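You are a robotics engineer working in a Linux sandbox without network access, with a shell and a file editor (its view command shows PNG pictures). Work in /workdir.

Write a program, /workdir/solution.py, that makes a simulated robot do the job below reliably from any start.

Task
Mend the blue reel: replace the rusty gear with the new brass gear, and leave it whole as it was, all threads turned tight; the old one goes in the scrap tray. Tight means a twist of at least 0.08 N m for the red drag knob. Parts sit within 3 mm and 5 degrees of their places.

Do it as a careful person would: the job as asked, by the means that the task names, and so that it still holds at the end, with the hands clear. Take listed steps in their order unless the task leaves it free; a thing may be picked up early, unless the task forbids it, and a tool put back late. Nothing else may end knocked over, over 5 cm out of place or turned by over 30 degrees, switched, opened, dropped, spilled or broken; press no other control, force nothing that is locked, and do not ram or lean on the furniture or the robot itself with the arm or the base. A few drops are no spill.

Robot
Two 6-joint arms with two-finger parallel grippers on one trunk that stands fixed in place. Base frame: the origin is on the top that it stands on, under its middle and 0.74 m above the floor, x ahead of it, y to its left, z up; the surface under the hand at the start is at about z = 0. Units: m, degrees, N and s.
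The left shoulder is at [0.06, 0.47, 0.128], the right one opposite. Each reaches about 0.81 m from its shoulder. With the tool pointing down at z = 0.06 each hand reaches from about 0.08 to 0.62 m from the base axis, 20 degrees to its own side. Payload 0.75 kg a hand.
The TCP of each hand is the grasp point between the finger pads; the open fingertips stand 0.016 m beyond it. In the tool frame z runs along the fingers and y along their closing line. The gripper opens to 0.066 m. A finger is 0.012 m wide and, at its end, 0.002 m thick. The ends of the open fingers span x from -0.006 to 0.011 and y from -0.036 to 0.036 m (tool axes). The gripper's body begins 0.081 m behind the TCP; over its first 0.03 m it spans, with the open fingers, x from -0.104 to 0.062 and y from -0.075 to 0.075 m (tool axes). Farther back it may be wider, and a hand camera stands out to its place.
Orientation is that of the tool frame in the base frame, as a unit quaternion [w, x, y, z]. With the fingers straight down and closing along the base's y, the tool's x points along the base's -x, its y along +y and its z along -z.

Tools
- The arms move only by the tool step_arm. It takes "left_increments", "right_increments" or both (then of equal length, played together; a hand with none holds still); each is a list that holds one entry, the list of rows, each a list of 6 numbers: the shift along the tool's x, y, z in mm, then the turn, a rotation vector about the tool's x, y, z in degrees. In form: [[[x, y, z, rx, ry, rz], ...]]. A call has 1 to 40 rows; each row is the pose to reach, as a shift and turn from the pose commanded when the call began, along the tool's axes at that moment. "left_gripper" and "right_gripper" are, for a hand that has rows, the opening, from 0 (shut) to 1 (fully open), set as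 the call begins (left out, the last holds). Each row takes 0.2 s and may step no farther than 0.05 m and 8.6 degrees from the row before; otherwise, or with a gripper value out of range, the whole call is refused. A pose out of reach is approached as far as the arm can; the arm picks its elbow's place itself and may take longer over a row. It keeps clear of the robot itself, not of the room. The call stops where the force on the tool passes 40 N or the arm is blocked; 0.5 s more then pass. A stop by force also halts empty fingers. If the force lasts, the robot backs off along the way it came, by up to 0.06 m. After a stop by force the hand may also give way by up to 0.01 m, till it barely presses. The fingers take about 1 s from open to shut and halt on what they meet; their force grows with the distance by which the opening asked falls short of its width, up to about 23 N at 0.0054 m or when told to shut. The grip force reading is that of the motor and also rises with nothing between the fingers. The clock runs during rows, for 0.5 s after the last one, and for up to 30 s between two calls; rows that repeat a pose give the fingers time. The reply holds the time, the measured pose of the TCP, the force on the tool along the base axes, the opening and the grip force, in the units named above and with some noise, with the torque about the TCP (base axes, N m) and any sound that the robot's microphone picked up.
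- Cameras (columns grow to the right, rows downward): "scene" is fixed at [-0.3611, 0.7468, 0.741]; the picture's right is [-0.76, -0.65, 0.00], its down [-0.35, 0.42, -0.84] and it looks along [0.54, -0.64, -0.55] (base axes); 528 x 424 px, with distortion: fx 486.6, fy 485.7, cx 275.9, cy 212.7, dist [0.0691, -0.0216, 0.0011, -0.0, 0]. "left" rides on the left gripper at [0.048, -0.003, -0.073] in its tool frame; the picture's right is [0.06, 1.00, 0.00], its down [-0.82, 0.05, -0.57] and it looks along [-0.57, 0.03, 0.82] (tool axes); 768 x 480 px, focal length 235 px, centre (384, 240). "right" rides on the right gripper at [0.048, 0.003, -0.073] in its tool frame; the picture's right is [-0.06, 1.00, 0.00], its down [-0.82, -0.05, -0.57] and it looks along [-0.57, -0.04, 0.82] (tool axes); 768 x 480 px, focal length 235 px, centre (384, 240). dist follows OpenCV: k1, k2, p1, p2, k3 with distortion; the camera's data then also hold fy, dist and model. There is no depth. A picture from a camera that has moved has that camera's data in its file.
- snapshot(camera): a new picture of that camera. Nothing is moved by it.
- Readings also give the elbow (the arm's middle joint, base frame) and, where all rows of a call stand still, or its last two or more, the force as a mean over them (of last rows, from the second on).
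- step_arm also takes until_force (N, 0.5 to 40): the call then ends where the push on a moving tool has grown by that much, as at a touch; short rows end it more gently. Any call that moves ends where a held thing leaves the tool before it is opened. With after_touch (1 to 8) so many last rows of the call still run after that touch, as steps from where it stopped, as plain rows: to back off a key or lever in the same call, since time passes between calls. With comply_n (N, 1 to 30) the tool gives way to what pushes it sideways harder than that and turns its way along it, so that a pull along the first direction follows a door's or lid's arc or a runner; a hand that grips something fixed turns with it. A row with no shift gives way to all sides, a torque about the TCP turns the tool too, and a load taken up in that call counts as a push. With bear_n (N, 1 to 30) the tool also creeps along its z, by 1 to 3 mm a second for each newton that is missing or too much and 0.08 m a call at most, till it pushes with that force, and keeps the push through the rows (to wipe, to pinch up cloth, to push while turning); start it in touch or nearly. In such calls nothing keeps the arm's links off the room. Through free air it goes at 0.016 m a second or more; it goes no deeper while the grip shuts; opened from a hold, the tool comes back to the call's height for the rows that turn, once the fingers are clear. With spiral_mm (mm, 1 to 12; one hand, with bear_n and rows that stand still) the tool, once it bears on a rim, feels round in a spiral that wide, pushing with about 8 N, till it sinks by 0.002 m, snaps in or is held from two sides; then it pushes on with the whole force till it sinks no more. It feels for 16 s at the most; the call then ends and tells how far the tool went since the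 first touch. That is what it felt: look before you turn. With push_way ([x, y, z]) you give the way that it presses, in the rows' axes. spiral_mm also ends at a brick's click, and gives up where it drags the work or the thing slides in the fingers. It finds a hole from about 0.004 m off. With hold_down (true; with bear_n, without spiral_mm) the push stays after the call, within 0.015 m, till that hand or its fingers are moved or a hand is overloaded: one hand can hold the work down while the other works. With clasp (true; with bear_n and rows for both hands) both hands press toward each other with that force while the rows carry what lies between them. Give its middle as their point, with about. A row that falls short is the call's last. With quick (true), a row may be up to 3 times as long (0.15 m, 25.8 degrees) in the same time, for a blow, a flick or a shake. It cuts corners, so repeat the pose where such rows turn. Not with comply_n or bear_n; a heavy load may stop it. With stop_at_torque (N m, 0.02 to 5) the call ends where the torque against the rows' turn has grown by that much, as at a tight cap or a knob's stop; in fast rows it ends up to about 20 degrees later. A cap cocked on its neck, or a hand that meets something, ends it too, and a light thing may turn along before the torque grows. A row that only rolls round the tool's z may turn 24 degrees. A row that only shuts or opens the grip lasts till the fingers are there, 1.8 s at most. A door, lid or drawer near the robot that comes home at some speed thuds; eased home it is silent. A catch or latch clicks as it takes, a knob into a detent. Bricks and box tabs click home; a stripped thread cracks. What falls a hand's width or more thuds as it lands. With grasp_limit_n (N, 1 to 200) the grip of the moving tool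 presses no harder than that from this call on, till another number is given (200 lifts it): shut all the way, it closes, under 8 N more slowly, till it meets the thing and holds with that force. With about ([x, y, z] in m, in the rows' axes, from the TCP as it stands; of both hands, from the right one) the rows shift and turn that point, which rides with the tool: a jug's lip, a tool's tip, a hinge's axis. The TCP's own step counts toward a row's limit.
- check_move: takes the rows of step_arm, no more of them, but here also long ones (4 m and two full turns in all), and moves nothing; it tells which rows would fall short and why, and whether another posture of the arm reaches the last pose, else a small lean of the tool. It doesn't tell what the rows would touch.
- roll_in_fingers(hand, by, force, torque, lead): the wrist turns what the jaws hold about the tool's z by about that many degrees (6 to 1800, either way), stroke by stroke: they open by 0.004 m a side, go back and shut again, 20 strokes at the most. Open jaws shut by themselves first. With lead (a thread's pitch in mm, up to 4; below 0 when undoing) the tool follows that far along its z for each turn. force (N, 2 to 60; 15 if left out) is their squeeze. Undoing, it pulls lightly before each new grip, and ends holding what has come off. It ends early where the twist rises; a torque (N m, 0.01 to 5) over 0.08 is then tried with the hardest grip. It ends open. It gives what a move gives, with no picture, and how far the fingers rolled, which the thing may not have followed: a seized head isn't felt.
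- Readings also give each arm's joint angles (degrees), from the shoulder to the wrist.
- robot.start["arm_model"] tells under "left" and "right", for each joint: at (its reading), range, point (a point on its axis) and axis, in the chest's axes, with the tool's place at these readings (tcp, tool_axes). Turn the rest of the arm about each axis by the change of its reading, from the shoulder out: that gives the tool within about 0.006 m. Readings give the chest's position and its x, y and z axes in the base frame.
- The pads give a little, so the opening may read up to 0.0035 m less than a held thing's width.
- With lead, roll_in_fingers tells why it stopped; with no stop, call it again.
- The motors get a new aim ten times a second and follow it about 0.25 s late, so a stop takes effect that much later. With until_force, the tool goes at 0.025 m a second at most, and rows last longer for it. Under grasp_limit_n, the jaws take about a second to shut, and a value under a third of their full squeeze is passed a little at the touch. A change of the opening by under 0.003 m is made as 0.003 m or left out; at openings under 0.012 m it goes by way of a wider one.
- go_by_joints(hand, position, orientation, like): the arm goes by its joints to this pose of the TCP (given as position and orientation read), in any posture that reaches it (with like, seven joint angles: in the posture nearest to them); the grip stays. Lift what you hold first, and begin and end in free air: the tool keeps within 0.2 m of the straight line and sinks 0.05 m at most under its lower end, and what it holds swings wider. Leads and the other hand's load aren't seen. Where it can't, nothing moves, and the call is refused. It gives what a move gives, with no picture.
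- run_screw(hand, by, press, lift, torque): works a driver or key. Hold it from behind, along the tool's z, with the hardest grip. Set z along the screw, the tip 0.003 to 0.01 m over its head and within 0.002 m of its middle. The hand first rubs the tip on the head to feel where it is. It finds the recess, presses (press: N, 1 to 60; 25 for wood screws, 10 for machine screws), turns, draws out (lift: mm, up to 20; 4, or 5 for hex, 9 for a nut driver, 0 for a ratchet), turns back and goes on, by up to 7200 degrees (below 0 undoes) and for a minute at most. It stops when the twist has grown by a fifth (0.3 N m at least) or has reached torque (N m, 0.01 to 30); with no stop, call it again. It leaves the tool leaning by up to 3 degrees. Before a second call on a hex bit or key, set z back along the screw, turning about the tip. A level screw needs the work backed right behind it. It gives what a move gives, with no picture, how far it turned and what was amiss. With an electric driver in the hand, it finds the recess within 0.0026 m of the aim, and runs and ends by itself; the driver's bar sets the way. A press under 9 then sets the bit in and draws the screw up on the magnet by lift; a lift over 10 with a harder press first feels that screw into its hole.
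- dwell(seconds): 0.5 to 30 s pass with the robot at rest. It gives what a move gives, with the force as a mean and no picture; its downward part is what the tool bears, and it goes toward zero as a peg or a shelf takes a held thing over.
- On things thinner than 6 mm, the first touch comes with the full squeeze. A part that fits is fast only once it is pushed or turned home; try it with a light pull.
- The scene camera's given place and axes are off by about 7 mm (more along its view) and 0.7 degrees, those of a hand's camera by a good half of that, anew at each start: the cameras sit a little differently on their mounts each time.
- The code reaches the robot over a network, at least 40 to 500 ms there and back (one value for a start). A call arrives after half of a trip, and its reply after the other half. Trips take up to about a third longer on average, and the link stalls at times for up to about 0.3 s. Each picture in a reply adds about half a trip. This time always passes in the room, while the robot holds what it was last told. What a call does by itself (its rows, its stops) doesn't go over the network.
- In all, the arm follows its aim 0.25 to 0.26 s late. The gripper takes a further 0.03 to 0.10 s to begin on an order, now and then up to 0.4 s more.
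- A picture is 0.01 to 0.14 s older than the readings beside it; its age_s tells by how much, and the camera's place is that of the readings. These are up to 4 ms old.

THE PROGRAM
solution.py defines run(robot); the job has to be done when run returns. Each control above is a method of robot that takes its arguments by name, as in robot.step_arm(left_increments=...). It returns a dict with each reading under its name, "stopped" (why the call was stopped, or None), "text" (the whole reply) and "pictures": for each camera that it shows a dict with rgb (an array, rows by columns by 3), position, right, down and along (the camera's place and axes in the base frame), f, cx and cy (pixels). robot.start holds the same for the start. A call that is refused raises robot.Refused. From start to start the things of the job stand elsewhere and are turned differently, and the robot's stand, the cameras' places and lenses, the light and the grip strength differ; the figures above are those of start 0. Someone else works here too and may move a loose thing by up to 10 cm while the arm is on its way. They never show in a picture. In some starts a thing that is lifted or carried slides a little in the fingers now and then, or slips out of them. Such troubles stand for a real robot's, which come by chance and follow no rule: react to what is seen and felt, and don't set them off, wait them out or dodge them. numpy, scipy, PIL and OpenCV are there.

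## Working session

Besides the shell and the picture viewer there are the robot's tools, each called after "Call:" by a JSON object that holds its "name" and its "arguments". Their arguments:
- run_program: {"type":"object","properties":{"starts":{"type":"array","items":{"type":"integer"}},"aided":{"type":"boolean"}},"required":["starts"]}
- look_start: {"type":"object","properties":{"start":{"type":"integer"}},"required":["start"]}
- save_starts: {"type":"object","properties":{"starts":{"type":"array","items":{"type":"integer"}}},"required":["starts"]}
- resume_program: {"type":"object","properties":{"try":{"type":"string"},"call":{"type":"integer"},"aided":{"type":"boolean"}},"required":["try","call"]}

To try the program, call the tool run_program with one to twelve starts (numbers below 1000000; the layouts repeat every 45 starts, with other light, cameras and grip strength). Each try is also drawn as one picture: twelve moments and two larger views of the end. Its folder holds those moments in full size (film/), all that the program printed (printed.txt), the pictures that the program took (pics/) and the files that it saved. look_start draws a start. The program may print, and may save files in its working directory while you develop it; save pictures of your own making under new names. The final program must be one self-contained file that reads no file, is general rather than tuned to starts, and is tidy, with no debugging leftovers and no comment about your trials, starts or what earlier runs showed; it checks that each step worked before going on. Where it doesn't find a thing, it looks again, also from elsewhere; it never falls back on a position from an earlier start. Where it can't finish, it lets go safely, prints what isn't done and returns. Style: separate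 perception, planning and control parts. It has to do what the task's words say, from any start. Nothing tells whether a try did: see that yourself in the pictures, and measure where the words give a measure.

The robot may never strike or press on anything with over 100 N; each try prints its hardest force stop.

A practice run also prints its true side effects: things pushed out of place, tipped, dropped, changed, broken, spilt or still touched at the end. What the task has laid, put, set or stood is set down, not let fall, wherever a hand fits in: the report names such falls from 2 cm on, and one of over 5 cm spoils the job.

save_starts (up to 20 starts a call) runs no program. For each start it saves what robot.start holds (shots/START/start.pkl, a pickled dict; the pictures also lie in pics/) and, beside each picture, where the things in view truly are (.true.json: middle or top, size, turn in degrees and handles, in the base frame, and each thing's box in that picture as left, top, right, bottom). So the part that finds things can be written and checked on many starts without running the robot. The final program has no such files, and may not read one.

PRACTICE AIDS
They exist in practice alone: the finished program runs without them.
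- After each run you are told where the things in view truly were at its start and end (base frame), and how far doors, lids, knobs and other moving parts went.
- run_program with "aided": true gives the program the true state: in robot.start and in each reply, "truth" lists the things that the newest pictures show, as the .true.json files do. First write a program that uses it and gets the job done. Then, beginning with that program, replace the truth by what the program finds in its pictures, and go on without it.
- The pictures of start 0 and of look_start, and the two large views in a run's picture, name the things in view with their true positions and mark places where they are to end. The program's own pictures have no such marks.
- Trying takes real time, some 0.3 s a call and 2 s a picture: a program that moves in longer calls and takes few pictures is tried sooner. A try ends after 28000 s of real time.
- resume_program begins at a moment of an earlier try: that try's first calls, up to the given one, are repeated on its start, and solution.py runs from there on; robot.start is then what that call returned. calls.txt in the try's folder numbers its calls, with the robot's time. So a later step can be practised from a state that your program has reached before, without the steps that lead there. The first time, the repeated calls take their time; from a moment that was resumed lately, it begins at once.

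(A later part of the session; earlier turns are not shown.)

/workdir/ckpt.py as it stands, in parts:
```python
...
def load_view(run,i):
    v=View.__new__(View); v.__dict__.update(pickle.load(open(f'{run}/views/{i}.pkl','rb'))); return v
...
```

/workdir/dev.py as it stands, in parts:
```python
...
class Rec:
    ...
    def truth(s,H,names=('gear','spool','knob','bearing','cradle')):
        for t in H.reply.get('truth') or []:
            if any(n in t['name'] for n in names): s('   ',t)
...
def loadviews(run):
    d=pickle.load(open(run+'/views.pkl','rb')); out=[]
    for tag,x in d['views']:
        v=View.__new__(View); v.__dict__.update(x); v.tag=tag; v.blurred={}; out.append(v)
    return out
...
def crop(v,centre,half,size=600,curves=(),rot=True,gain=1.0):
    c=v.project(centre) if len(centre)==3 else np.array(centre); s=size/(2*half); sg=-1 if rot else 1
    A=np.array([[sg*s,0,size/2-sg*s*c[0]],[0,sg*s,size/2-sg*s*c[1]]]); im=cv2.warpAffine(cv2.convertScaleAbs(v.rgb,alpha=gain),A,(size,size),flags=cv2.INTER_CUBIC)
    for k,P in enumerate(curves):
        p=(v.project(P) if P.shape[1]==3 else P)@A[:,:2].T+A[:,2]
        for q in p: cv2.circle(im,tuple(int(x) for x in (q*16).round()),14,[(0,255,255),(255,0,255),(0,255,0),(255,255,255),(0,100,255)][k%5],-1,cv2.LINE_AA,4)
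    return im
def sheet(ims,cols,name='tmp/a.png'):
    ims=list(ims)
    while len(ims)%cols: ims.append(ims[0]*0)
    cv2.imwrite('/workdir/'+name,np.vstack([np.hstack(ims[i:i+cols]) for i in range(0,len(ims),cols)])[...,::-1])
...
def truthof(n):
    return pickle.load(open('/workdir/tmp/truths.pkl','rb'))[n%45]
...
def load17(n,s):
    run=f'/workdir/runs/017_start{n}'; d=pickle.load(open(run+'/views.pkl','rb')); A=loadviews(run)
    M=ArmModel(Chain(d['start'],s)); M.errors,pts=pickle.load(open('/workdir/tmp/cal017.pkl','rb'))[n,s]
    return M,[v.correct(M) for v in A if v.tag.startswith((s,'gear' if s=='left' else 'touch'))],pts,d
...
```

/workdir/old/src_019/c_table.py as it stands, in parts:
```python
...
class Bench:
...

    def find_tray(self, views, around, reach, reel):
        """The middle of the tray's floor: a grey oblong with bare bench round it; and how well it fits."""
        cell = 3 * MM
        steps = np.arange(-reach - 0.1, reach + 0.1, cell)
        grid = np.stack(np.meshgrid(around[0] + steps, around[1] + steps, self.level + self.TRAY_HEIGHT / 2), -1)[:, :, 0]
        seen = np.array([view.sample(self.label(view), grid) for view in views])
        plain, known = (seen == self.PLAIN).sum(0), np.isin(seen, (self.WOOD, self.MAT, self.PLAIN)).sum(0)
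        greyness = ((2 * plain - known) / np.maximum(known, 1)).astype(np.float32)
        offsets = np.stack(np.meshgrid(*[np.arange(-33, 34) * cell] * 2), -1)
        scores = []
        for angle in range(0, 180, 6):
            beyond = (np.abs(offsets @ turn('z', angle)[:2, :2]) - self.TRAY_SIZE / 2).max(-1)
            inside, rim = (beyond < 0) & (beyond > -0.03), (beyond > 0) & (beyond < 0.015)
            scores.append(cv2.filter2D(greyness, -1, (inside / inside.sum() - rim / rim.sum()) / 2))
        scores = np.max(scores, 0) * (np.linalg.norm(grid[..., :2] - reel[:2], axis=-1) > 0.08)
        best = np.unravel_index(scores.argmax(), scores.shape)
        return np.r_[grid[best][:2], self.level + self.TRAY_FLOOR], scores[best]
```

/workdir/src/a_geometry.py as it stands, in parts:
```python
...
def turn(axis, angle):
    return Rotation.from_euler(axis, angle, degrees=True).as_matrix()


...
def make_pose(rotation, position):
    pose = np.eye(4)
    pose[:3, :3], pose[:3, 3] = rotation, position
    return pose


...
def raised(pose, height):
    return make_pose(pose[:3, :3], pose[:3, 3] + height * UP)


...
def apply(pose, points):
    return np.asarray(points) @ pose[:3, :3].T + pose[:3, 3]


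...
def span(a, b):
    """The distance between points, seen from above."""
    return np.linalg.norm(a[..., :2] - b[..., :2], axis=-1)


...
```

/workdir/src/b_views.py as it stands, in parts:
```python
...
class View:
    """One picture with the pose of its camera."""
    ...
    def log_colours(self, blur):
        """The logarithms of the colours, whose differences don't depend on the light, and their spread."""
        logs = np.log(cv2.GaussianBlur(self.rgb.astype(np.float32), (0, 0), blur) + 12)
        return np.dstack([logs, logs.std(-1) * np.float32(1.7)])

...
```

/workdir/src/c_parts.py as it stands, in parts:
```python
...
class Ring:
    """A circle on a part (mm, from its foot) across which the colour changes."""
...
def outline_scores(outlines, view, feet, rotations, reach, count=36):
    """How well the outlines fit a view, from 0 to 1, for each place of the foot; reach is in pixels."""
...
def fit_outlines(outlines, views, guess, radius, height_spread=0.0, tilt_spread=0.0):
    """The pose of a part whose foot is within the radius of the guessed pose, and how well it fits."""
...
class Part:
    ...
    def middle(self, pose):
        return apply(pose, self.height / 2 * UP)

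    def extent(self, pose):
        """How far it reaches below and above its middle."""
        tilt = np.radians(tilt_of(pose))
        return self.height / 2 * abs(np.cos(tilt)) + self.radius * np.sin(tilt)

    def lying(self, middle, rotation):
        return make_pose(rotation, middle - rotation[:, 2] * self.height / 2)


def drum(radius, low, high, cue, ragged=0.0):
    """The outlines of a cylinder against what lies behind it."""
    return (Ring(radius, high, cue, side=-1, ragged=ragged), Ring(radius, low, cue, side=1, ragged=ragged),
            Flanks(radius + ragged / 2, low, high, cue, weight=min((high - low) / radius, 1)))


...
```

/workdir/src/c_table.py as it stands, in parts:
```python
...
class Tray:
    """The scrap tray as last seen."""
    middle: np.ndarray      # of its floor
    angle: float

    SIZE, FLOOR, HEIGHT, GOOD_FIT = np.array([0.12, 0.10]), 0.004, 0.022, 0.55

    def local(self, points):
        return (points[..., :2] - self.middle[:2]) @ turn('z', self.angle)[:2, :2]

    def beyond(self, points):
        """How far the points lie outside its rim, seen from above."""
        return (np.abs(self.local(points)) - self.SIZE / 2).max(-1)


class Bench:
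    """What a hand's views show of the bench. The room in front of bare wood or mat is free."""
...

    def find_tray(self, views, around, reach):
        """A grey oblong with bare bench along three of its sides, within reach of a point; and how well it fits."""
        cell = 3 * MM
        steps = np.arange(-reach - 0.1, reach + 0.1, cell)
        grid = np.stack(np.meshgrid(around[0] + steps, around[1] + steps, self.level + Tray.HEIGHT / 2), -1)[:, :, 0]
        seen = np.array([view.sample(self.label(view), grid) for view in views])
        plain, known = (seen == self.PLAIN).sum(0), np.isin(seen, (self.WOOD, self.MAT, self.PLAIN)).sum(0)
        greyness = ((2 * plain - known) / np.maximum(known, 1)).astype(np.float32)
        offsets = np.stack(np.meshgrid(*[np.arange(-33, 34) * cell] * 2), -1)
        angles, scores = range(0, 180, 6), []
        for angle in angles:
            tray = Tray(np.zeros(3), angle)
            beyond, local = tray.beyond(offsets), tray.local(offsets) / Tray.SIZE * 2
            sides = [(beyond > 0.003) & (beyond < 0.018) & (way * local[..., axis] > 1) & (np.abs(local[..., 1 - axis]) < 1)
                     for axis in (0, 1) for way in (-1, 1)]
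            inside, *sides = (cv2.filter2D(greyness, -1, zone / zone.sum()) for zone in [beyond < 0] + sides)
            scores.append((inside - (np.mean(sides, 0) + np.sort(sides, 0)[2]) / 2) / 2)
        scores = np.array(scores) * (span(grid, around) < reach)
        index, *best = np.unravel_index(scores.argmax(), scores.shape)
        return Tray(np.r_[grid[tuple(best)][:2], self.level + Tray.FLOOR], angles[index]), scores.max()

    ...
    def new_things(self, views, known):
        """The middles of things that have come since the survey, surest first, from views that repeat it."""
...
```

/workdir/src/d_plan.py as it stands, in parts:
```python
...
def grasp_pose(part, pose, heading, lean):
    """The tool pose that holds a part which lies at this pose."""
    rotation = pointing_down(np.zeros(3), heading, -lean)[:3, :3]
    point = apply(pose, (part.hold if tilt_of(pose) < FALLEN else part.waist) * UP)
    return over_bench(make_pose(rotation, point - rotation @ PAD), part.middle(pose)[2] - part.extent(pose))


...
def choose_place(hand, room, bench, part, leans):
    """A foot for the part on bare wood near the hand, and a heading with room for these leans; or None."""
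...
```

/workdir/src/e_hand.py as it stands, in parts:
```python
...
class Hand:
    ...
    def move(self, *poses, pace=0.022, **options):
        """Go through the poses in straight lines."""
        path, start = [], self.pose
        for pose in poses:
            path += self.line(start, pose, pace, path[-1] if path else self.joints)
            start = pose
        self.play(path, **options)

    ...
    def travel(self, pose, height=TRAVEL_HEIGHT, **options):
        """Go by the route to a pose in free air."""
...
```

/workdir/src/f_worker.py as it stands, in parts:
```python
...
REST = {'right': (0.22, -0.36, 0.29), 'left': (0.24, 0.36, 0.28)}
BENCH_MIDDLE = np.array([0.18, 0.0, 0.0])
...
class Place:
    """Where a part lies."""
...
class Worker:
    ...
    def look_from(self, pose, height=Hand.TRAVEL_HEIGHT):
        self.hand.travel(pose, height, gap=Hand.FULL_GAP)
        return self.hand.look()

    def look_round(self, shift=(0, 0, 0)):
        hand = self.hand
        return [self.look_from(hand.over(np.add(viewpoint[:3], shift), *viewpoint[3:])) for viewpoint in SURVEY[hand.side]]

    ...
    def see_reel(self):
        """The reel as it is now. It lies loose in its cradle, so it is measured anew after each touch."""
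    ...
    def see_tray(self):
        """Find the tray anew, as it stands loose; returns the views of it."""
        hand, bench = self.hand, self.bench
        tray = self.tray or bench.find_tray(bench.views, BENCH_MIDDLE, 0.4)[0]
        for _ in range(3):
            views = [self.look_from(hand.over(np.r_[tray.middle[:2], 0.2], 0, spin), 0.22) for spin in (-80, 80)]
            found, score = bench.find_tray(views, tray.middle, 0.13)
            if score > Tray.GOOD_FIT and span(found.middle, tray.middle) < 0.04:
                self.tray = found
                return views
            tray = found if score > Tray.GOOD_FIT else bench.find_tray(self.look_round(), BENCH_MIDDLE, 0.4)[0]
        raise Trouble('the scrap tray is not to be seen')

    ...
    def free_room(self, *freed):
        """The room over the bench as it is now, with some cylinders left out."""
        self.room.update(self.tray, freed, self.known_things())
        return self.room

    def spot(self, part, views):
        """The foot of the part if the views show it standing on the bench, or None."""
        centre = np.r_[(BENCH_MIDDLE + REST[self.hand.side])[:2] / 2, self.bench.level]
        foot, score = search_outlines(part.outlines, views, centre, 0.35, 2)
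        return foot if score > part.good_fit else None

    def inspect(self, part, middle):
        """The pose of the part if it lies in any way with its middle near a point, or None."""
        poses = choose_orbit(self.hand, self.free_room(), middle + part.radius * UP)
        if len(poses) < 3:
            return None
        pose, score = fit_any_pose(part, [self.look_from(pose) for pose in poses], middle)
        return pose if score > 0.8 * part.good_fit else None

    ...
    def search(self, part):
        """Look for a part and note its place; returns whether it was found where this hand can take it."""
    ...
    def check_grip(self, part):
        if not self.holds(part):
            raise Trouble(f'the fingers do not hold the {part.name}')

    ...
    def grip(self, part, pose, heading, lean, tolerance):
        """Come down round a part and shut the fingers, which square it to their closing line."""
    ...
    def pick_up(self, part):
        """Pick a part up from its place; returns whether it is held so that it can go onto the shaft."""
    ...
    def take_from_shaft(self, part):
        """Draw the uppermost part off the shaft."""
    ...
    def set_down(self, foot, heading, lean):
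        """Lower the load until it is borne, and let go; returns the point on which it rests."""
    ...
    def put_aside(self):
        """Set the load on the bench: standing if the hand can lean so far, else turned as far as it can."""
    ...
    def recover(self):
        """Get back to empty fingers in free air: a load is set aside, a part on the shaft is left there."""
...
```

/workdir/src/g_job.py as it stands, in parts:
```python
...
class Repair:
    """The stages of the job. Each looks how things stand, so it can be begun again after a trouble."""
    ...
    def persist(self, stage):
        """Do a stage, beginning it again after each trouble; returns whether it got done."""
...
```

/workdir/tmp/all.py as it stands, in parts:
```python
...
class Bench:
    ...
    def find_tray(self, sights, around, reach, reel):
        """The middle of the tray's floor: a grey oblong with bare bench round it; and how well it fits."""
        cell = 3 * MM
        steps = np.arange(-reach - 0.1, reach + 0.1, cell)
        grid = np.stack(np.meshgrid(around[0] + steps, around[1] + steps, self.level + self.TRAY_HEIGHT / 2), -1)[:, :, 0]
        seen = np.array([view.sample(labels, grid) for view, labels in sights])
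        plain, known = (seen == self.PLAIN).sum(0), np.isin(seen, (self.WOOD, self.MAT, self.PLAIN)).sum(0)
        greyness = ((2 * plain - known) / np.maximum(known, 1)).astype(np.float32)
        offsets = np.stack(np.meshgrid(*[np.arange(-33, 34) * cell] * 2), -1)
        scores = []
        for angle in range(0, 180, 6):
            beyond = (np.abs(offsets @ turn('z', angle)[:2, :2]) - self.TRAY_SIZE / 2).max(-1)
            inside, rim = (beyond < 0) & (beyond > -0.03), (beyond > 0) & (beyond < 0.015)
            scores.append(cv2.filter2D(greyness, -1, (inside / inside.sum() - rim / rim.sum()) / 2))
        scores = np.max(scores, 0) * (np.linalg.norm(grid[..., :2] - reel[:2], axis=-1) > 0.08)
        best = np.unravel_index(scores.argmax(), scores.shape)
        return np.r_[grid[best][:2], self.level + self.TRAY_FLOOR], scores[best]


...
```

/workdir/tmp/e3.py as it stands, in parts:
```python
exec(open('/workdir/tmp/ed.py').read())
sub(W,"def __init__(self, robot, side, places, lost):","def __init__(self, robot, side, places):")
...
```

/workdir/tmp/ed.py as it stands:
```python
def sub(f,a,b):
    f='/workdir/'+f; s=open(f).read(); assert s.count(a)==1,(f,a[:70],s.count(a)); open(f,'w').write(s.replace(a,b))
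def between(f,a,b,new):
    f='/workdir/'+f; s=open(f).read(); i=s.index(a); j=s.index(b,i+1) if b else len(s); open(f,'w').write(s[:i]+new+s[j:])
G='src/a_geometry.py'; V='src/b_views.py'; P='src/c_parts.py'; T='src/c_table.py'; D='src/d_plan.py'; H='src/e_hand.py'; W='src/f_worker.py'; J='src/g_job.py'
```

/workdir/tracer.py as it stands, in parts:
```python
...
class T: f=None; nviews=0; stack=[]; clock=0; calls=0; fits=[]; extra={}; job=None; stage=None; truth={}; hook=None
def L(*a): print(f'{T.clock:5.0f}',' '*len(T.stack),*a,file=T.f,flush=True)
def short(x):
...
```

View /workdir/tmp/a.png

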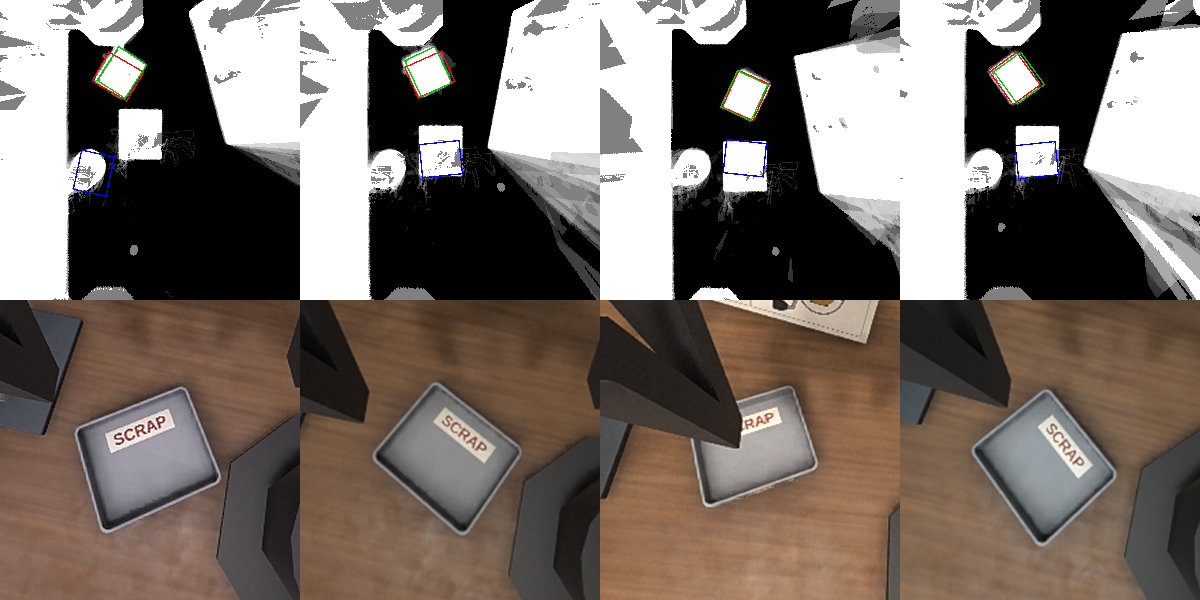

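```bash
cd /workdir && cat > tmp/e4.py <<'E'
exec(open('/workdir/tmp/ed.py').read())
sub(T,"self.level + Tray.HEIGHT / 2), -1)","self.level + Tray.HEIGHT), -1)")
sub(T,"""        plain, known = (seen == self.PLAIN).sum(0), np.isin(seen, (self.WOOD, self.MAT, self.PLAIN)).sum(0)
        greyness = ((2 * plain - known) / np.maximum(known, 1)).astype(np.float32)
""","""        greyness = np.where(np.isin(seen, (self.WOOD, self.MAT)).any(0), -1, (seen == self.PLAIN).any(0)).astype(np.float32)
""")
sub(T,"def find_tray(self, views, around, reach):","def find_tray(self, views, around, reach, reel):")
sub(T,"(span(grid, around) < reach)","(span(grid, around) < reach) * (span(grid, reel) > 0.11)")
sub(T,"(beyond > 0.003) & (beyond < 0.018)","(beyond > 0) & (beyond < 0.015)")
sub(W,"tray = self.tray or bench.find_tray(bench.views, BENCH_MIDDLE, 0.4)[0]","half = np.array(REST[hand.side])\n        tray = self.tray or bench.find_tray(bench.views, half, 0.32, self.tip)[0]")
sub(W,"bench.find_tray(views, tray.middle, 0.13)","bench.find_tray(views, tray.middle, 0.13, self.tip)")
sub(W,"bench.find_tray(self.look_round(), BENCH_MIDDLE, 0.4)[0]","bench.find_tray(self.look_round(), half, 0.32, self.tip)[0]")
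E
python3 tmp/e4.py
cat > tmp/tray.py <<'E'
exec(open('/workdir/dev.py').read())
for p in sorted(glob.glob('/workdir/runs/*/views.pkl')):
    run=p[:-10]; r=int(run[14:17]); n=int(run.split('start')[1])
    if r==17: M,V,pts,d=load17(n,'right'); V=V[:10]
    elif r>=21:
        V=[v for v in loadviews(run) if v.tag.startswith('right survey')]; pts=np.zeros((0,3))
    else: continue
    reel=np.array(truthof(n)['gold spool']['centre'])
    B=Bench(V,pts); tray,s=B.find_tray(V,np.array(REST['right']),0.32,reel); th=truthof(n)['scrap tray']
    B2=B.find_tray(V,np.array(REST['right']),0.32,tray.middle)[1];B3=B.find_tray(V,np.array([0.3,-0.5,0]),0.3,tray.middle)[1]
    print(n,f'{s:.2f}',((tray.middle[:2]-th['centre'][:2])*1e3).round(),(tray.angle-th['yaw']+90)%180-90,f'{B3:.2f}',end=' | ')
E
python3 tmp/tray.py
```

```text
1 0.93 [-4.  4.] 1.0 0.46 | 10 0.89 [-3.  2.] -3.0 0.48 | 13 0.93 [7. 1.] -2.0 0.46 | 15 0.91 [ 8. -1.] 0.0 0.44 | 18 0.95 [0. 4.] 3.0 0.43 | 25 0.93 [5. 2.] -2.0 0.46 | 3 0.96 [ 6. -3.] 0.0 0.47 | 36 0.95 [-9.  6.] 4.0 0.57 | 40 0.94 [5. 2.] 1.0 0.44 | 43 0.95 [-4.  7.] 4.0 0.41 | 44 0.94 [8. 1.] -1.0 0.49 | 5 0.95 [2. 3.] -1.0 0.48 | 45 0.95 [-1.  3.] 0.0 0.46 | 55 0.85 [-3.  2.] 3.0 0.41 | 58 0.92 [7. 1.] -2.0 0.51 | 89 0.97 [ 8. -2.] -1.0 0.45 | 49 0.93 [-3.  6.] -1.0 0.47 | 55 0.83 [-6.  2.] 3.0 0.41 | 58 0.93 [7. 1.] -2.0 0.51 | 46 0.91 [-4.  1.] 1.0 0.45 | 47 0.89 [5. 3.] 0.0 0.44 | 48 0.95 [ 6. -3.] 0.0 0.48 | 50 0.94 [2. 3.] -1.0 0.49 | 51 0.91 [2. 1.] -2.0 0.51 | 53 0.92 [2. 3.] -3.0 0.47 | 54 0.93 [1. 2.] -2.0 0.50 | 59 0.96 [-13.   3.] 0.0 0.56 | 89 0.96 [ 8. -2.] -1.0 0.46 | 
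```

```bash
cd /workdir && sed -i 's/0.004, 0.022, 0.55/0.004, 0.022, 0.68/' src/c_table.py && cat > sabotage.py <<'E'
def _run(robot):
    job=Repair(robot)
    for st in (job.survey,job.unscrew_knob):
        if not job.persist(st): return
    def tumble(w,part,steps):
        hand=w.hand
        for step in range(steps+1):
            room=w.free_room(); spot=None
            for share in (1,0.85):
                lo,hi=np.multiply(LEAN_RANGE,share); spot=choose_place(hand,room,w.bench,part,{lo,hi})
                if spot: break
            if not spot: L('NO PLACE'); w.put_aside(); return
            lean=lo if step else w.held_lean
            foot=w.set_down(*spot,lean); pitch=(0,90,180)[step]
            R=turn('z',spot[1])@turn('y',pitch); pose=part.lying(foot+part.extent(make_pose(R,foot))*UP,R)
            got=w.inspect(part,part.middle(pose)); L('SAMPLE',part.name,step,T.nviews,'heading',spot[1],'got',short(got),T.truth.get(part.name if part.name in T.truth else {'spool':'gold spool','bearing':'spool bearing','drag knob':'red drag knob'}.get(part.name),{}).get('tilt'))
            if got is not None and np.linalg.norm(part.middle(got)-part.middle(pose))<0.012: pose=part.lying(np.r_[part.middle(got)[:2],part.middle(pose)[2]],R)
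            if step==steps: job.places[part]=Place(pose,hand.side); return
            hand.travel(raised(grasp_pose(part,pose,spot[1],hi),HOVER),gap=0.066)
            hand.move(raised(grasp_pose(part,pose,spot[1],hi),0.03),gap=part.opening)
            w.grip(part,pose,spot[1],hi,2.2*MM); hand.move(raised(hand.pose,HOVER)); w.check_grip(part)
    k=int(robot.start['right_joint angles'][0]*10+robot.start['left_position'][0]*1e4)%2
    for part,steps in ((KNOB,1),(SPOOL,1+k),(BEARING,1),(RUSTY_GEAR,2-k),(BRASS_GEAR,2)):
        w=job.use(job.left if part is BRASS_GEAR else job.right)
        try:
            if part is BRASS_GEAR: w.pick_up(part)
            else:
                if w.see_reel().count!=OLD_PARTS.index(part)+1: continue
                w.take_from_shaft(part)
            tumble(w,part,steps)
        except Trouble as e:
            print(part.name,e)
            try: w.recover()
            except Trouble as e: print(e)
    for w in (job.left,job.right):
        job.use(w); views=[w.look_from(view.tool) for view in w.bench.views[:len(SURVEY[w.hand.side])]]
        w.bench.new_things(views,[(w.tip-0.027*UP,SPOOL.radius,0.037)])
    job.persist(job.withdraw)
globals()['_run']=_run
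E
cat solution.py
```

```text
exec(open('/workdir/tracer.py').read())
```

Call:
{"name": "run_program", "arguments": {"starts": [60,61,62,63,64,65,66,67], "aided": true}}

```text
start 60: the program ran to its end; ended at 655 s after 292 calls; force stops 0; side effects: none; picture: runs/026_start60/film.png
truly, at the start (base frame, m): brass gear middle [0.062, 0.076, 0.006], turned 70.0 degrees; gold spool middle [0.155, -0.05, 0.133], turned -90.0 degrees; red drag knob middle [0.155, -0.05, 0.169], turned -90.0 degrees; surf scrap top [0.143, -0.242, 0.004], turned -96.0 degrees; leaflet middle [0.401, -0.172, 0.133], turned -91.0 degrees; scrap tray middle [0.143, -0.242, 0.011], turned -96.0 degrees; blue reel middle [0.169, -0.029, 0.091], turned -90.0 degrees; reel cradle middle [0.155, -0.05, 0.02], turned -90.0 degrees; service mat middle [0.12, 0.217, 0.002], turned -96.0 degrees
truly, at the end (base frame, m): brass gear middle [0.068, 0.071, 0.006], turned 79.0 degrees; spool bearing middle [0.245, -0.374, 0.004], turned -76.0 degrees; gold spool middle [0.24, -0.258, 0.029], turned 180.0 degrees; red drag knob middle [0.312, -0.501, 0.011], turned 28.0 degrees; rusty gear middle [0.245, -0.447, 0.006], turned 164.0 degrees; surf scrap top [0.143, -0.242, 0.004], turned -96.0 degrees; scrap tray middle [0.143, -0.242, 0.011], turned -96.0 degrees; leaflet middle [0.401, -0.172, 0.133], turned -91.0 degrees; service mat middle [0.12, 0.217, 0.002], turned -96.0 degrees; blue reel middle [0.168, -0.029, 0.091], turned -89.0 degrees; reel cradle middle [0.155, -0.05, 0.02], turned -90.0 degrees
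brass gear the left arm was stopped: stopped in row 8 (left hand): the held thing left the tool; the commanded pose is now the measured one

start 61: the program ran to its end; ended at 996 s after 417 calls; force stops 0; side effects: none; picture: runs/026_start61/film.png
truly, at the start (base frame, m): brass gear middle [0.236, 0.118, 0.006], turned 82.0 degrees; gold spool middle [0.155, -0.05, 0.133], turned -90.0 degrees; red drag knob middle [0.155, -0.05, 0.169], turned -90.0 degrees; surf scrap top [0.144, -0.233, 0.004], turned -115.0 degrees; leaflet middle [0.446, -0.187, 0.133], turned -91.0 degrees; scrap tray middle [0.144, -0.233, 0.011], turned -115.0 degrees; blue reel middle [0.169, -0.029, 0.091], turned -90.0 degrees; reel cradle middle [0.155, -0.05, 0.02], turned -90.0 degrees
truly, at the end (base frame, m): 
drag knob the fingers do not hold the drag knob
bearing the right arm was stopped: stopped in row 6 (right hand): the held thing left the tool; the commanded pose is now the measured one

start 62: the program ran to its end; ended at 956 s after 407 calls; force stops 0; side effects: none; picture: runs/026_start62/film.png
truly, at the start (base frame, m): brass gear middle [0.151, 0.115, 0.01], turned 41.0 degrees; gold spool middle [0.155, -0.05, 0.133], turned -90.0 degrees; red drag knob middle [0.155, -0.05, 0.169], turned -90.0 degrees; leaflet middle [0.45, -0.241, 0.133], turned -92.0 degrees; scrap tray middle [0.088, -0.224, 0.011], turned -125.0 degrees; blue reel middle [0.169, -0.029, 0.091], turned -90.0 degrees; reel cradle middle [0.155, -0.05, 0.02], turned -90.0 degrees
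truly, at the end (base frame, m):

start 63: the program ran to its end; ended at 940 s after 396 calls; force stops 0; side effects: none; picture: runs/026_start63/film.png
truly, at the start (base frame, m): brass gear middle [0.085, 0.086, 0.009], turned 105.0 degrees; gold spool middle [0.155, -0.05, 0.133], turned -90.0 degrees; red drag knob middle [0.155, -0.05, 0.169], turned -90.0 degrees; surf scrap top [0.127, -0.286, 0.004], turned -105.0 degrees; leaflet middle [0.467, -0.206, 0.133], turned -83.0 degrees; scrap tray middle [0.127, -0.286, 0.011], turned -105.0 degrees; blue reel middle [0.169, -0.029, 0.091], turned -90.0 degrees; white bulk line middle [0.68, -0.505, 0.038], turned -85.0 degrees
truly, at the end (base frame, m): 
brass gear the brass gear is not where it was

start 64: the program ran to its end; ended at 1123 s after 427 calls; force stops 0; side effects: none; picture: runs/026_start64/film.png
truly, at the start (base frame, m): brass gear middle [0.231, 0.336, 0.008], turned 28.0 degrees; gold spool middle [0.155, 0.0, 0.133], turned -90.0 degrees; red drag knob middle [0.155, 0.0, 0.169], turned -90.0 degrees; surf scrap top [0.149, -0.168, 0.004], turned -90.0 degrees; blue reel middle [0.169, 0.021, 0.091], turned -90.0 degrees; reel cradle middle [0.155, 0.0, 0.02], turned -90.0 degrees; service mat middle [0.138, 0.264, 0.002], turned -90.0 degrees; leaflet middle [0.44, -0.137, 0.133], turned -95.0 degrees; scrap tray middle [0.149, -0.168, 0.011], turned -90.0 degrees
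truly, at the end (base frame, m): brass gear middle [0.377, 0.277, 0.006], turned 109.0 degrees; spool bearing middle [0.325, -0.45, 0.009], turned -148.0 degrees; gold spool middle [0.262, -0.308, 0.026], turned 75.0 degrees; red drag knob middle [0.274, -0.254, 0.011], turned 159.0 degrees; rusty gear middle [0.061, -0.279, 0.006], turned -62.0 degrees; surf scrap top [0.149, -0.168, 0.004], turned -90.0 degrees; service mat middle [0.138, 0.264, 0.002], turned -90.0 degrees; scrap tray middle [0.149, -0.168, 0.011], turned -90.0 degrees; leaflet middle [0.44, -0.137, 0.133], turned -95.0 degrees; blue reel middle [0.168, 0.021, 0.091], turned -89.0 degrees

start 65: the program ran to its end; ended at 631 s after 289 calls; force stops 0; side effects: none; picture: runs/026_start65/film.png
truly, at the start (base frame, m): brass gear middle [0.264, 0.114, 0.006], turned 10.0 degrees; gold spool middle [0.155, -0.05, 0.133], turned -90.0 degrees; red drag knob middle [0.155, -0.05, 0.169], turned -90.0 degrees; surf scrap top [0.145, -0.257, 0.004], turned -69.0 degrees; leaflet middle [0.41, -0.217, 0.133], turned -106.0 degrees; scrap tray middle [0.145, -0.257, 0.011], turned -69.0 degrees; blue reel middle [0.169, -0.029, 0.091], turned -90.0 degrees; reel cradle middle [0.155, -0.05, 0.02], turned -90.0 degrees
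truly, at the end (base frame, m): brass gear middle [0.293, 0.206, 0.006], turned 28.0 degrees; spool bearing middle [0.254, -0.257, 0.004], turned -93.0 degrees; gold spool middle [0.278, -0.111, 0.026], turned -94.0 degrees; red drag knob middle [0.244, -0.195, 0.01], turned 1.0 degrees; rusty gear middle [0.324, -0.544, 0.006], turned 132.0 degrees; surf scrap top [0.145, -0.257, 0.004], turned -69.0 degrees; leaflet middle [0.41, -0.217, 0.133], turned -106.0 degrees; scrap tray middle [0.145, -0.257, 0.011], turned -69.0 degrees; service mat middle [0.09, 0.219, 0.002], turned -90.0 degrees; blue reel middle [0.168, -0.029, 0.091], turned -89.0 degrees; reel cradle middle [0.155, -0.05, 0.02], turned -90.0 degrees

start 66: the program ran to its end; ended at 584 s after 267 calls; force stops 0; side effects: none; picture: runs/026_start66/film.png
truly, at the start (base frame, m): brass gear middle [0.332, 0.088, 0.006], turned 1.0 degrees; gold spool middle [0.155, -0.05, 0.133], turned -90.0 degrees; red drag knob middle [0.155, -0.05, 0.169], turned -90.0 degrees; leaflet middle [0.4, -0.201, 0.133], turned -100.0 degrees; blue reel middle [0.169, -0.029, 0.091], turned -90.0 degrees; scrap tray middle [0.161, -0.24, 0.011], turned -87.0 degrees; reel cradle middle [0.155, -0.05, 0.02], turned -90.0 degrees
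truly, at the end (base frame, m): brass gear middle [0.294, 0.232, 0.006], turned 41.0 degrees; spool bearing middle [0.223, -0.35, 0.004], turned -78.0 degrees; gold spool middle [0.257, -0.158, 0.026], turned -93.0 degrees; red drag knob middle [0.052, -0.278, 0.01], turned 37.0 degrees; rusty gear middle [0.281, -0.483, 0.006], turned 147.0 degrees; surf scrap top [0.161, -0.24, 0.004], turned -87.0 degrees; leaflet middle [0.4, -0.201, 0.133], turned -100.0 degrees; scrap tray middle [0.161, -0.24, 0.011], turned -87.0 degrees; service mat middle [0.116, 0.188, 0.002], turned -112.0 degrees; blue reel middle [0.169, -0.029, 0.091], turned -90.0 degrees; reel cradle middle [0.155, -0.05, 0.02], turned -90.0 degrees
brass gear the left arm was stopped: stopped in row 4 (left hand): the held thing left the tool; the commanded pose is now the measured one

start 67: the program ran to its end; ended at 746 s after 334 calls; force stops 0; side effects: none; picture: runs/026_start67/film.png
truly, at the start (base frame, m): brass gear middle [0.14, 0.337, 0.01], turned 173.0 degrees; gold spool middle [0.155, 0.0, 0.133], turned -90.0 degrees; red drag knob middle [0.155, 0.0, 0.169], turned -90.0 degrees; surf scrap top [0.157, -0.195, 0.004], turned -118.0 degrees; blue reel middle [0.169, 0.021, 0.091], turned -90.0 degrees; service mat middle [0.152, 0.266, 0.002], turned -76.0 degrees; reel cradle middle [0.155, 0.0, 0.02], turned -90.0 degrees; leaflet middle [0.399, -0.171, 0.133], turned -92.0 degrees; scrap tray middle [0.157, -0.195, 0.011], turned -118.0 degrees
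truly, at the end (base frame, m): spool bearing middle [0.237, -0.36, 0.004], turned -77.0 degrees; gold spool middle [0.244, -0.255, 0.029], turned -180.0 degrees; red drag knob middle [0.045, -0.277, 0.01], turned 37.0 degrees; rusty gear middle [0.298, -0.444, 0.006], turned 72.0 degrees; surf scrap top [0.157, -0.195, 0.004], turned -118.0 degrees; service mat middle [0.152, 0.266, 0.002], turned -76.0 degrees; leaflet middle [0.399, -0.171, 0.133], turned -92.0 degrees; scrap tray middle [0.157, -0.195, 0.011], turned -118.0 degrees; blue reel middle [0.169, 0.02, 0.091], turned -90.0 degrees
```

```bash
cd /workdir; for n in 60 61 62 63 64 65 66 67; do echo "== $n $(tail -1 runs/026_start$n/log.txt | cut -c1-80)"; grep -E "NO PLACE|SAMPLE|!!|fit_any_pose|STOP" runs/026_start$n/log.txt | sed -E 's/views \[([0-9]+),[^]]*\] from \[[^]]*\] -> \(\[[^]]*\]/v\1/; s/middle.*//; s/< fit_any_pose//; s/got \[[^]]*\]/got/; s/ +/ /g' | tr '\n' ';' | cut -c1-900; echo; done
```

```text
== 60   655  done real 1152 cpu 53 views 70 calls 292 MB 331
 278 v29 t1.4, 0.4624) ; 278 SAMPLE drag knob 0 33 heading 135 got t1.4 0; 348 v33 t139.5, 0.4969) ; 348 SAMPLE drag knob 1 37 heading 135 got t139.5 137; 432 v40 t0.7, 0.5007) ; 432 SAMPLE spool 0 44 heading -90 got t0.7 0; 500 v44 t88.7, 0.3375) ; 500 SAMPLE spool 1 48 heading -90 got t88.7 90; 526 NO PLACE; 555 NO PLACE; 594 STOP stopped in row 8 (left hand): the held thing left the tool; the commanded pose is now the measured one [ 58.9 78.5 243. ] gap 0.0; 594 !! travel the left arm was stopped: stopped in row 8 (left hand): the held thing left the tool; the commanded pose is now the measured one;

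== 61   996  done real 1624 cpu 78 views 90 calls 417 MB 341
 301 v29 t114.1, 0.1457) ; 301 SAMPLE drag knob 0 33 heading -90 got None 0; 317 !! grip the fingers do not hold the drag knob; 403 v36 t0.1, 0.5138) ; 403 SAMPLE spool 0 40 heading -90 got t0.1 0; 474 v40 t86.3, 0.3817) ; 474 SAMPLE spool 1 44 heading -90 got t86.3 90; 545 v44 t177.4, 0.5179) ; 545 SAMPLE spool 2 48 heading -90 got t177.4 180; 576 STOP stopped in row 6 (right hand): the held thing left the tool; the commanded pose is now the measured one [177.4 -63.6 253.8] gap 0.0; 576 !! travel the right arm was stopped: stopped in row 6 (right hand): the held thing left the tool; the commanded pose is now the measured one; 640 v54 t2.4, 0.4444) ; 640 SAMPLE rusty gear 0 58 heading -60 got t2.4 0; 702 v58 t13.5, 0.4049) ; 702 SAMPLE rusty gear 1 62 heading -60 got t13.5 180; 777 v65 t177.5, 0.6382) ; 777 SAMPLE brass gear 0 69 heading -45 got t177.5 0; 852 v69 t87.0, 0.5164) ; 852 SAM

== 62   956  done real 1588 cpu 77 views 86 calls 407 MB 339
 293 v29 t0.3, 0.4985) ; 293 SAMPLE drag knob 0 33 heading -90 got t0.3 0; 364 v33 t137.6, 0.5234) ; 364 SAMPLE drag knob 1 37 heading -90 got t137.6 137; 440 v40 t1.0, 0.5135) ; 440 SAMPLE spool 0 44 heading 0 got t1.0 0; 511 v44 t87.3, 0.4182) ; 511 SAMPLE spool 1 48 heading 0 got t87.3 90; 578 v48 t177.8, 0.4989) ; 578 SAMPLE spool 2 52 heading 0 got t177.8 90; 620 SAMPLE bearing 0 55 heading -60 got None 0; 648 SAMPLE bearing 1 55 heading -60 got None 0; 667 NO PLACE; 744 v61 t179.3, 0.6204) ; 744 SAMPLE brass gear 0 65 heading -60 got t179.3 0; 816 v65 t88.6, 0.5054) ; 816 SAMPLE brass gear 1 69 heading -60 got t88.6 0; 887 v69 t178.0, 0.6386) ; 887 SAMPLE brass gear 2 73 heading -60 got t178.0 0;

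== 63   940  done real 1606 cpu 76 views 90 calls 396 MB 306
 298 v29 t0.4, 0.4648) ; 298 SAMPLE drag knob 0 33 heading -90 got t0.4 0; 370 v33 t179.1, 0.5253) ; 370 SAMPLE drag knob 1 37 heading -90 got t179.1 180; 445 v40 t1.1, 0.5055) ; 445 SAMPLE spool 0 44 heading -60 got t1.1 0; 505 v44 t87.7, 0.4038) ; 505 SAMPLE spool 1 48 heading -60 got t87.7 90; 565 v48 t178.8, 0.5193) ; 565 SAMPLE spool 2 52 heading -60 got t178.8 90; 633 v55 t13.6, 0.4277) ; 633 SAMPLE bearing 0 59 heading -165 got t13.6 0; 704 v59 t87.5, 0.2852) ; 704 SAMPLE bearing 1 63 heading -165 got t87.5 0; 778 v66 t2.1, 0.4121) ; 778 SAMPLE rusty gear 0 70 heading -165 got t2.1 0; 850 v70 t12.7, 0.4334) ; 850 SAMPLE rusty gear 1 74 heading -165 got t12.7 0; 874 !! examine the brass gear is not where it was;

== 64  1123  done real 1772 cpu 87 views 92 calls 427 MB 318
 329 v29 t0.4, 0.5003) ; 329 SAMPLE drag knob 0 33 heading -90 got t0.4 0; 407 v33 t137.9, 0.521) ; 407 SAMPLE drag knob 1 37 heading -90 got t137.9 137; 485 v40 t1.3, 0.5121) ; 485 SAMPLE spool 0 44 heading 90 got t1.3 0; 559 v44 t90.4, 0.4243) ; 559 SAMPLE spool 1 48 heading 90 got t90.4 90; 634 v48 t176.7, 0.4788) ; 634 SAMPLE spool 2 52 heading 90 got t176.7 180; 708 v55 t13.7, 0.4407) ; 708 SAMPLE bearing 0 58 heading -60 got t13.7 0; 768 v58 t79.3, 0.3768) ; 768 SAMPLE bearing 1 61 heading -60 got t79.3 90; 798 NO PLACE; 890 v67 t178.0, 0.5979) ; 890 SAMPLE brass gear 0 71 heading -30 got t178.0 0; 968 v71 t87.9, 0.4752) ; 968 SAMPLE brass gear 1 75 heading -30 got t87.9 90; 1047 v75 t177.8, 0.6112) ; 1047 SAMPLE brass gear 2 79 heading -30 got t177.8 180;

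== 65   631  done real 1130 cpu 51 views 66 calls 289 MB 316
 246 NO PLACE; 273 NO PLACE; 300 NO PLACE; 327 NO PLACE; 411 v41 t173.7, 0.6059) ; 411 SAMPLE brass gear 0 45 heading -45 got t173.7 0; 488 v45 t87.3, 0.4923) ; 488 SAMPLE brass gear 1 49 heading -45 got t87.3 90; 563 v49 t176.4, 0.6273) ; 563 SAMPLE brass gear 2 53 heading -45 got t176.4 180;

== 66   584  done real 1001 cpu 44 views 62 calls 267 MB 314
 247 NO PLACE; 276 NO PLACE; 303 NO PLACE; 334 NO PLACE; 423 v41 t179.5, 0.6245) ; 423 SAMPLE brass gear 0 45 heading -45 got t179.5 0; 496 v45 t86.9, 0.4858) ; 496 SAMPLE brass gear 1 49 heading -45 got t86.9 90; 519 STOP stopped in row 4 (left hand): the held thing left the tool; the commanded pose is now the measured one [304.8 222.6 88.6] gap 0.0; 519 !! move the left arm was stopped: stopped in row 4 (left hand): the held thing left the tool; the commanded pose is now the measured one;

== 67   746  done real 1244 cpu 63 views 74 calls 334 MB 323
 240 NO PLACE; 324 v32 t0.7, 0.5273) ; 324 SAMPLE spool 0 36 heading -90 got t0.7 0; 393 v36 t87.8, 0.3862) ; 393 SAMPLE spool 1 40 heading -90 got t87.8 90; 419 NO PLACE; 448 NO PLACE; 535 v49 t176.4, 0.6111) ; 535 SAMPLE brass gear 0 53 heading -45 got t176.4 0; 608 v53 t93.0, 0.4445) ; 608 SAMPLE brass gear 1 57 heading -45 got t93.0 90; 678 v57 t177.6, 0.6111) ; 678 SAMPLE brass gear 2 61 heading -45 got t177.6 180;
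```

```bash
cd /workdir && cat > tmp/samples.py <<'E'
exec(open('/workdir/dev.py').read())
import re
PARTS={p.name:p for p in (KNOB,SPOOL,BEARING,RUSTY_GEAR,BRASS_GEAR)}
def samples(pat='026_*'):
    out=[]
    for run in sorted(glob.glob('/workdir/runs/'+pat)):
        for tag,ids,a,r in pickle.load(open(run+'/fits.pkl','rb')):
            if 'inspect:' in tag: out.append((run,tag.split('inspect:')[1].split('/')[0],ids,a[0],r))
    return out
def truth_of(run,name,ids):
    for i in ids:
        for t in load_view(run,i).truth or []:
            if name in t['name'] and not (name=='spool' and 'bearing' in t['name']): return t
E
cat > tmp/q.py <<'E'
exec(open('/workdir/tmp/samples.py').read())
ims=[]
for run,name,ids,c,r in samples('026_start64'):
    if name=='brass gear':
        for i in ids: ims.append(crop(load_view(run,i),PARTS[name].middle(r[0]),28,300,gain=1.2))
for run,name,ids,c,r in samples('026_start61'):
    if name=='rusty gear':
        for i in ids[:2]: ims.append(crop(load_view(run,i),PARTS[name].middle(r[0]),28,300,gain=1.2))
sheet(ims,4)
E
python3 tmp/q.py
```

```text
(no output)
```

View /workdir/tmp/a.png

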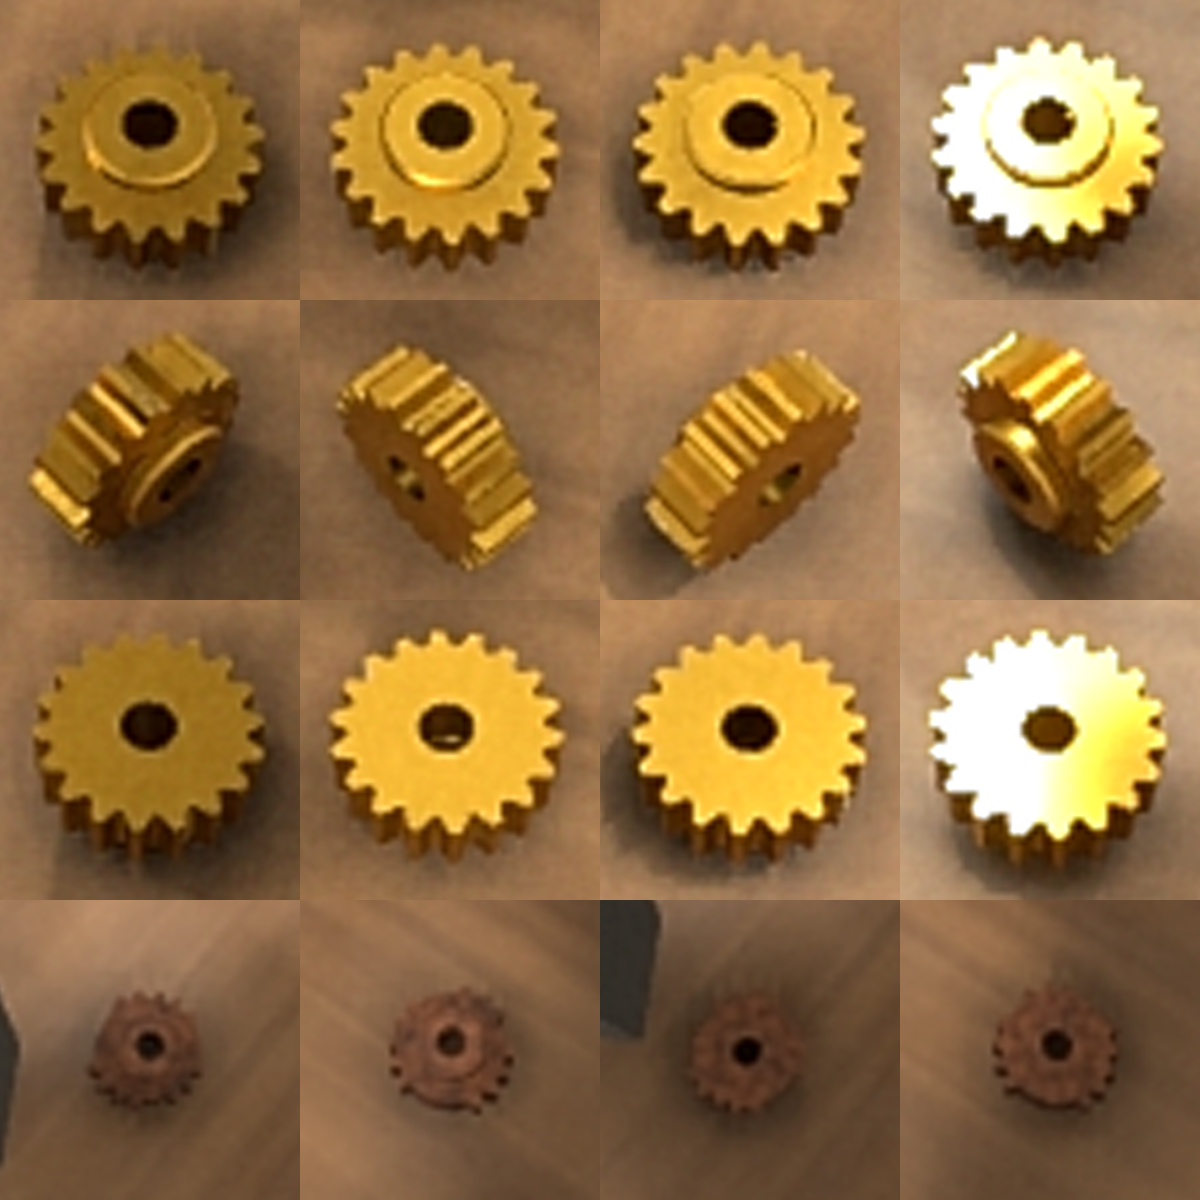

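```bash
cd /workdir && cat > tmp/q.py <<'E'
exec(open('/workdir/tmp/samples.py').read())
View.log_colours=lru_cache(64)(View.log_colours.__wrapped__)
S=[]
for run in sorted(glob.glob('/workdir/runs/026_*')):
    k=0
    for r_,name,ids,c,r in samples(run[14:]):
        if name!='brass gear': continue
        pose=r[0]; V=[load_view(run,i) for i in ids]
        # the middle of the teeth band is reliable; turn to the true direction
        band=apply(pose,0.004*UP); m=re.search(r'SAMPLE brass gear %d \d+ heading (-?\d+)'%k,open(run+'/log.txt').read())
        R=turn('z',int(m.group(1)))@turn('y',90*k)
        if pose[:3,2]@R[:,2]<0: pose=make_pose(pose[:3,:3]@turn('x',180),band)
        else: pose=make_pose(pose[:3,:3],band)
        pose[:3,3]-=pose[:3,2]*0.004; S.append((k,V,pose)); k+=1
S=S[:9]
def model(top=8.5,r=11.5,rag=.9,bore=2.8,hub=11): return drum(r,0,top,GOLD,rag)+(Ring(bore,hub,DARK,face=1),Ring(bore,0,DARK,face=-1))
for kw in [{},dict(top=8),dict(top=9),dict(top=9.6),dict(r=11),dict(r=12),dict(bore=3.1),dict(bore=2.5),dict(hub=10),dict(hub=12)]:
    f=[fit_outlines(model(**kw),V,p,0.002,0.001,4) for k,V,p in S]
    print(kw,[round(np.mean([x[1] for x,s in zip(f,S) if s[0]==k]),3) for k in range(3)])
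f=[fit_outlines(model(),V,p,0.002,0.001,4)[0] for k,V,p in S]
for rr in (6.2,6.6,7.0,7.4):
  for z in (9,10,11):
    for thin,cue in ((True,None),(True,DARK)):
        ring=(Ring(rr,z,cue,thin=thin),)
        up=[np.mean([outline_scores(ring,v,p[None,:3,3],p[None,:3,:3],1.0)[0] for v in s[1]]) for p,s in zip(f,S) if s[0]==0]
        ring=(Ring(rr,8.5-z,cue,thin=thin),)
        dn=[np.mean([outline_scores(ring,v,p[None,:3,3],p[None,:3,:3],1.0)[0] for v in s[1]]) for p,s in zip(f,S) if s[0]==2]
        print(rr,z,cue is None,np.round(up,2),np.round(dn,2))
E
python3 tmp/q.py
```

```text
{} [np.float64(0.617), np.float64(0.472), np.float64(0.613)]
{'top': 8} [np.float64(0.617), np.float64(0.461), np.float64(0.617)]
{'top': 9} [np.float64(0.616), np.float64(0.464), np.float64(0.608)]
{'top': 9.6} [np.float64(0.612), np.float64(0.44), np.float64(0.601)]
{'r': 11} [np.float64(0.598), np.float64(0.442), np.float64(0.582)]
{'r': 12} [np.float64(0.615), np.float64(0.491), np.float64(0.627)]
{'bore': 3.1} [np.float64(0.612), np.float64(0.474), np.float64(0.609)]
{'bore': 2.5} [np.float64(0.614), np.float64(0.466), np.float64(0.607)]
{'hub': 10} [np.float64(0.626), np.float64(0.447), np.float64(0.613)]
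{'hub': 12} [np.float64(0.601), np.float64(0.459), np.float64(0.613)]
6.2 9 True [0.15 0.16 0.17] [0.05 0.03 0.04]
6.2 9 False [-0.4  -0.36 -0.23] [-0.02 -0.01 -0.03]
6.2 10 True [0.1  0.08 0.12] [0.06 0.03 0.04]
6.2 10 False [-0.33 -0.31 -0.21] [-0.07 -0.07 -0.05]
6.2 11 True [0.13 0.09 0.15] [0.07 0.05 0.06]
6.2 11 False [-0.18 -0.21 -0.13] [-0.14 -0.14 -0.1 ]
6.6 9 True [0.21 0.21 0.23] [0.05 0.03 0.04]
6.6 9 False [-0.32 -0.27 -0.16] [-0.02 -0.02 -0.03]
6.6 10 True [0.15 0.15 0.2 ] [0.05 0.03 0.04]
6.6 10 False [-0.28 -0.29 -0.17] [-0.02 -0.02 -0.03]
6.6 11 True [0.14 0.12 0.18] [0.06 0.04 0.04]
6.6 11 False [-0.16 -0.18 -0.1 ] [-0.07 -0.08 -0.06]
7.0 9 True [0.22 0.24 0.27] [0.04 0.02 0.04]
7.0 9 False [-0.04 -0.01 -0.05] [-0.02 -0.02 -0.04]
7.0 10 True [0.26 0.24 0.26] [0.05 0.03 0.04]
7.0 10 False [-0.14 -0.13 -0.11] [-0.   -0.01 -0.03]
7.0 11 True [0.19 0.18 0.19] [0.06 0.03 0.04]
7.0 11 False [-0.14 -0.14 -0.12] [-0.02 -0.03 -0.04]
7.4 9 True [0.29 0.29 0.25] [0.04 0.03 0.04]
7.4 9 False [ 0.16  0.14 -0.01] [-0.02 -0.02 -0.03]
7.4 10 True [0.26 0.28 0.24] [0.05 0.03 0.04]
7.4 10 False [ 0.03  0.07 -0.01] [-0.01 -0.02 -0.04]
7.4 11 True [0.23 0.24 0.22] [0.05 0.03 0.04]
7.4 11 False [-0.14 -0.09 -0.13] [-0.02 -0.03 -0.04]
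```

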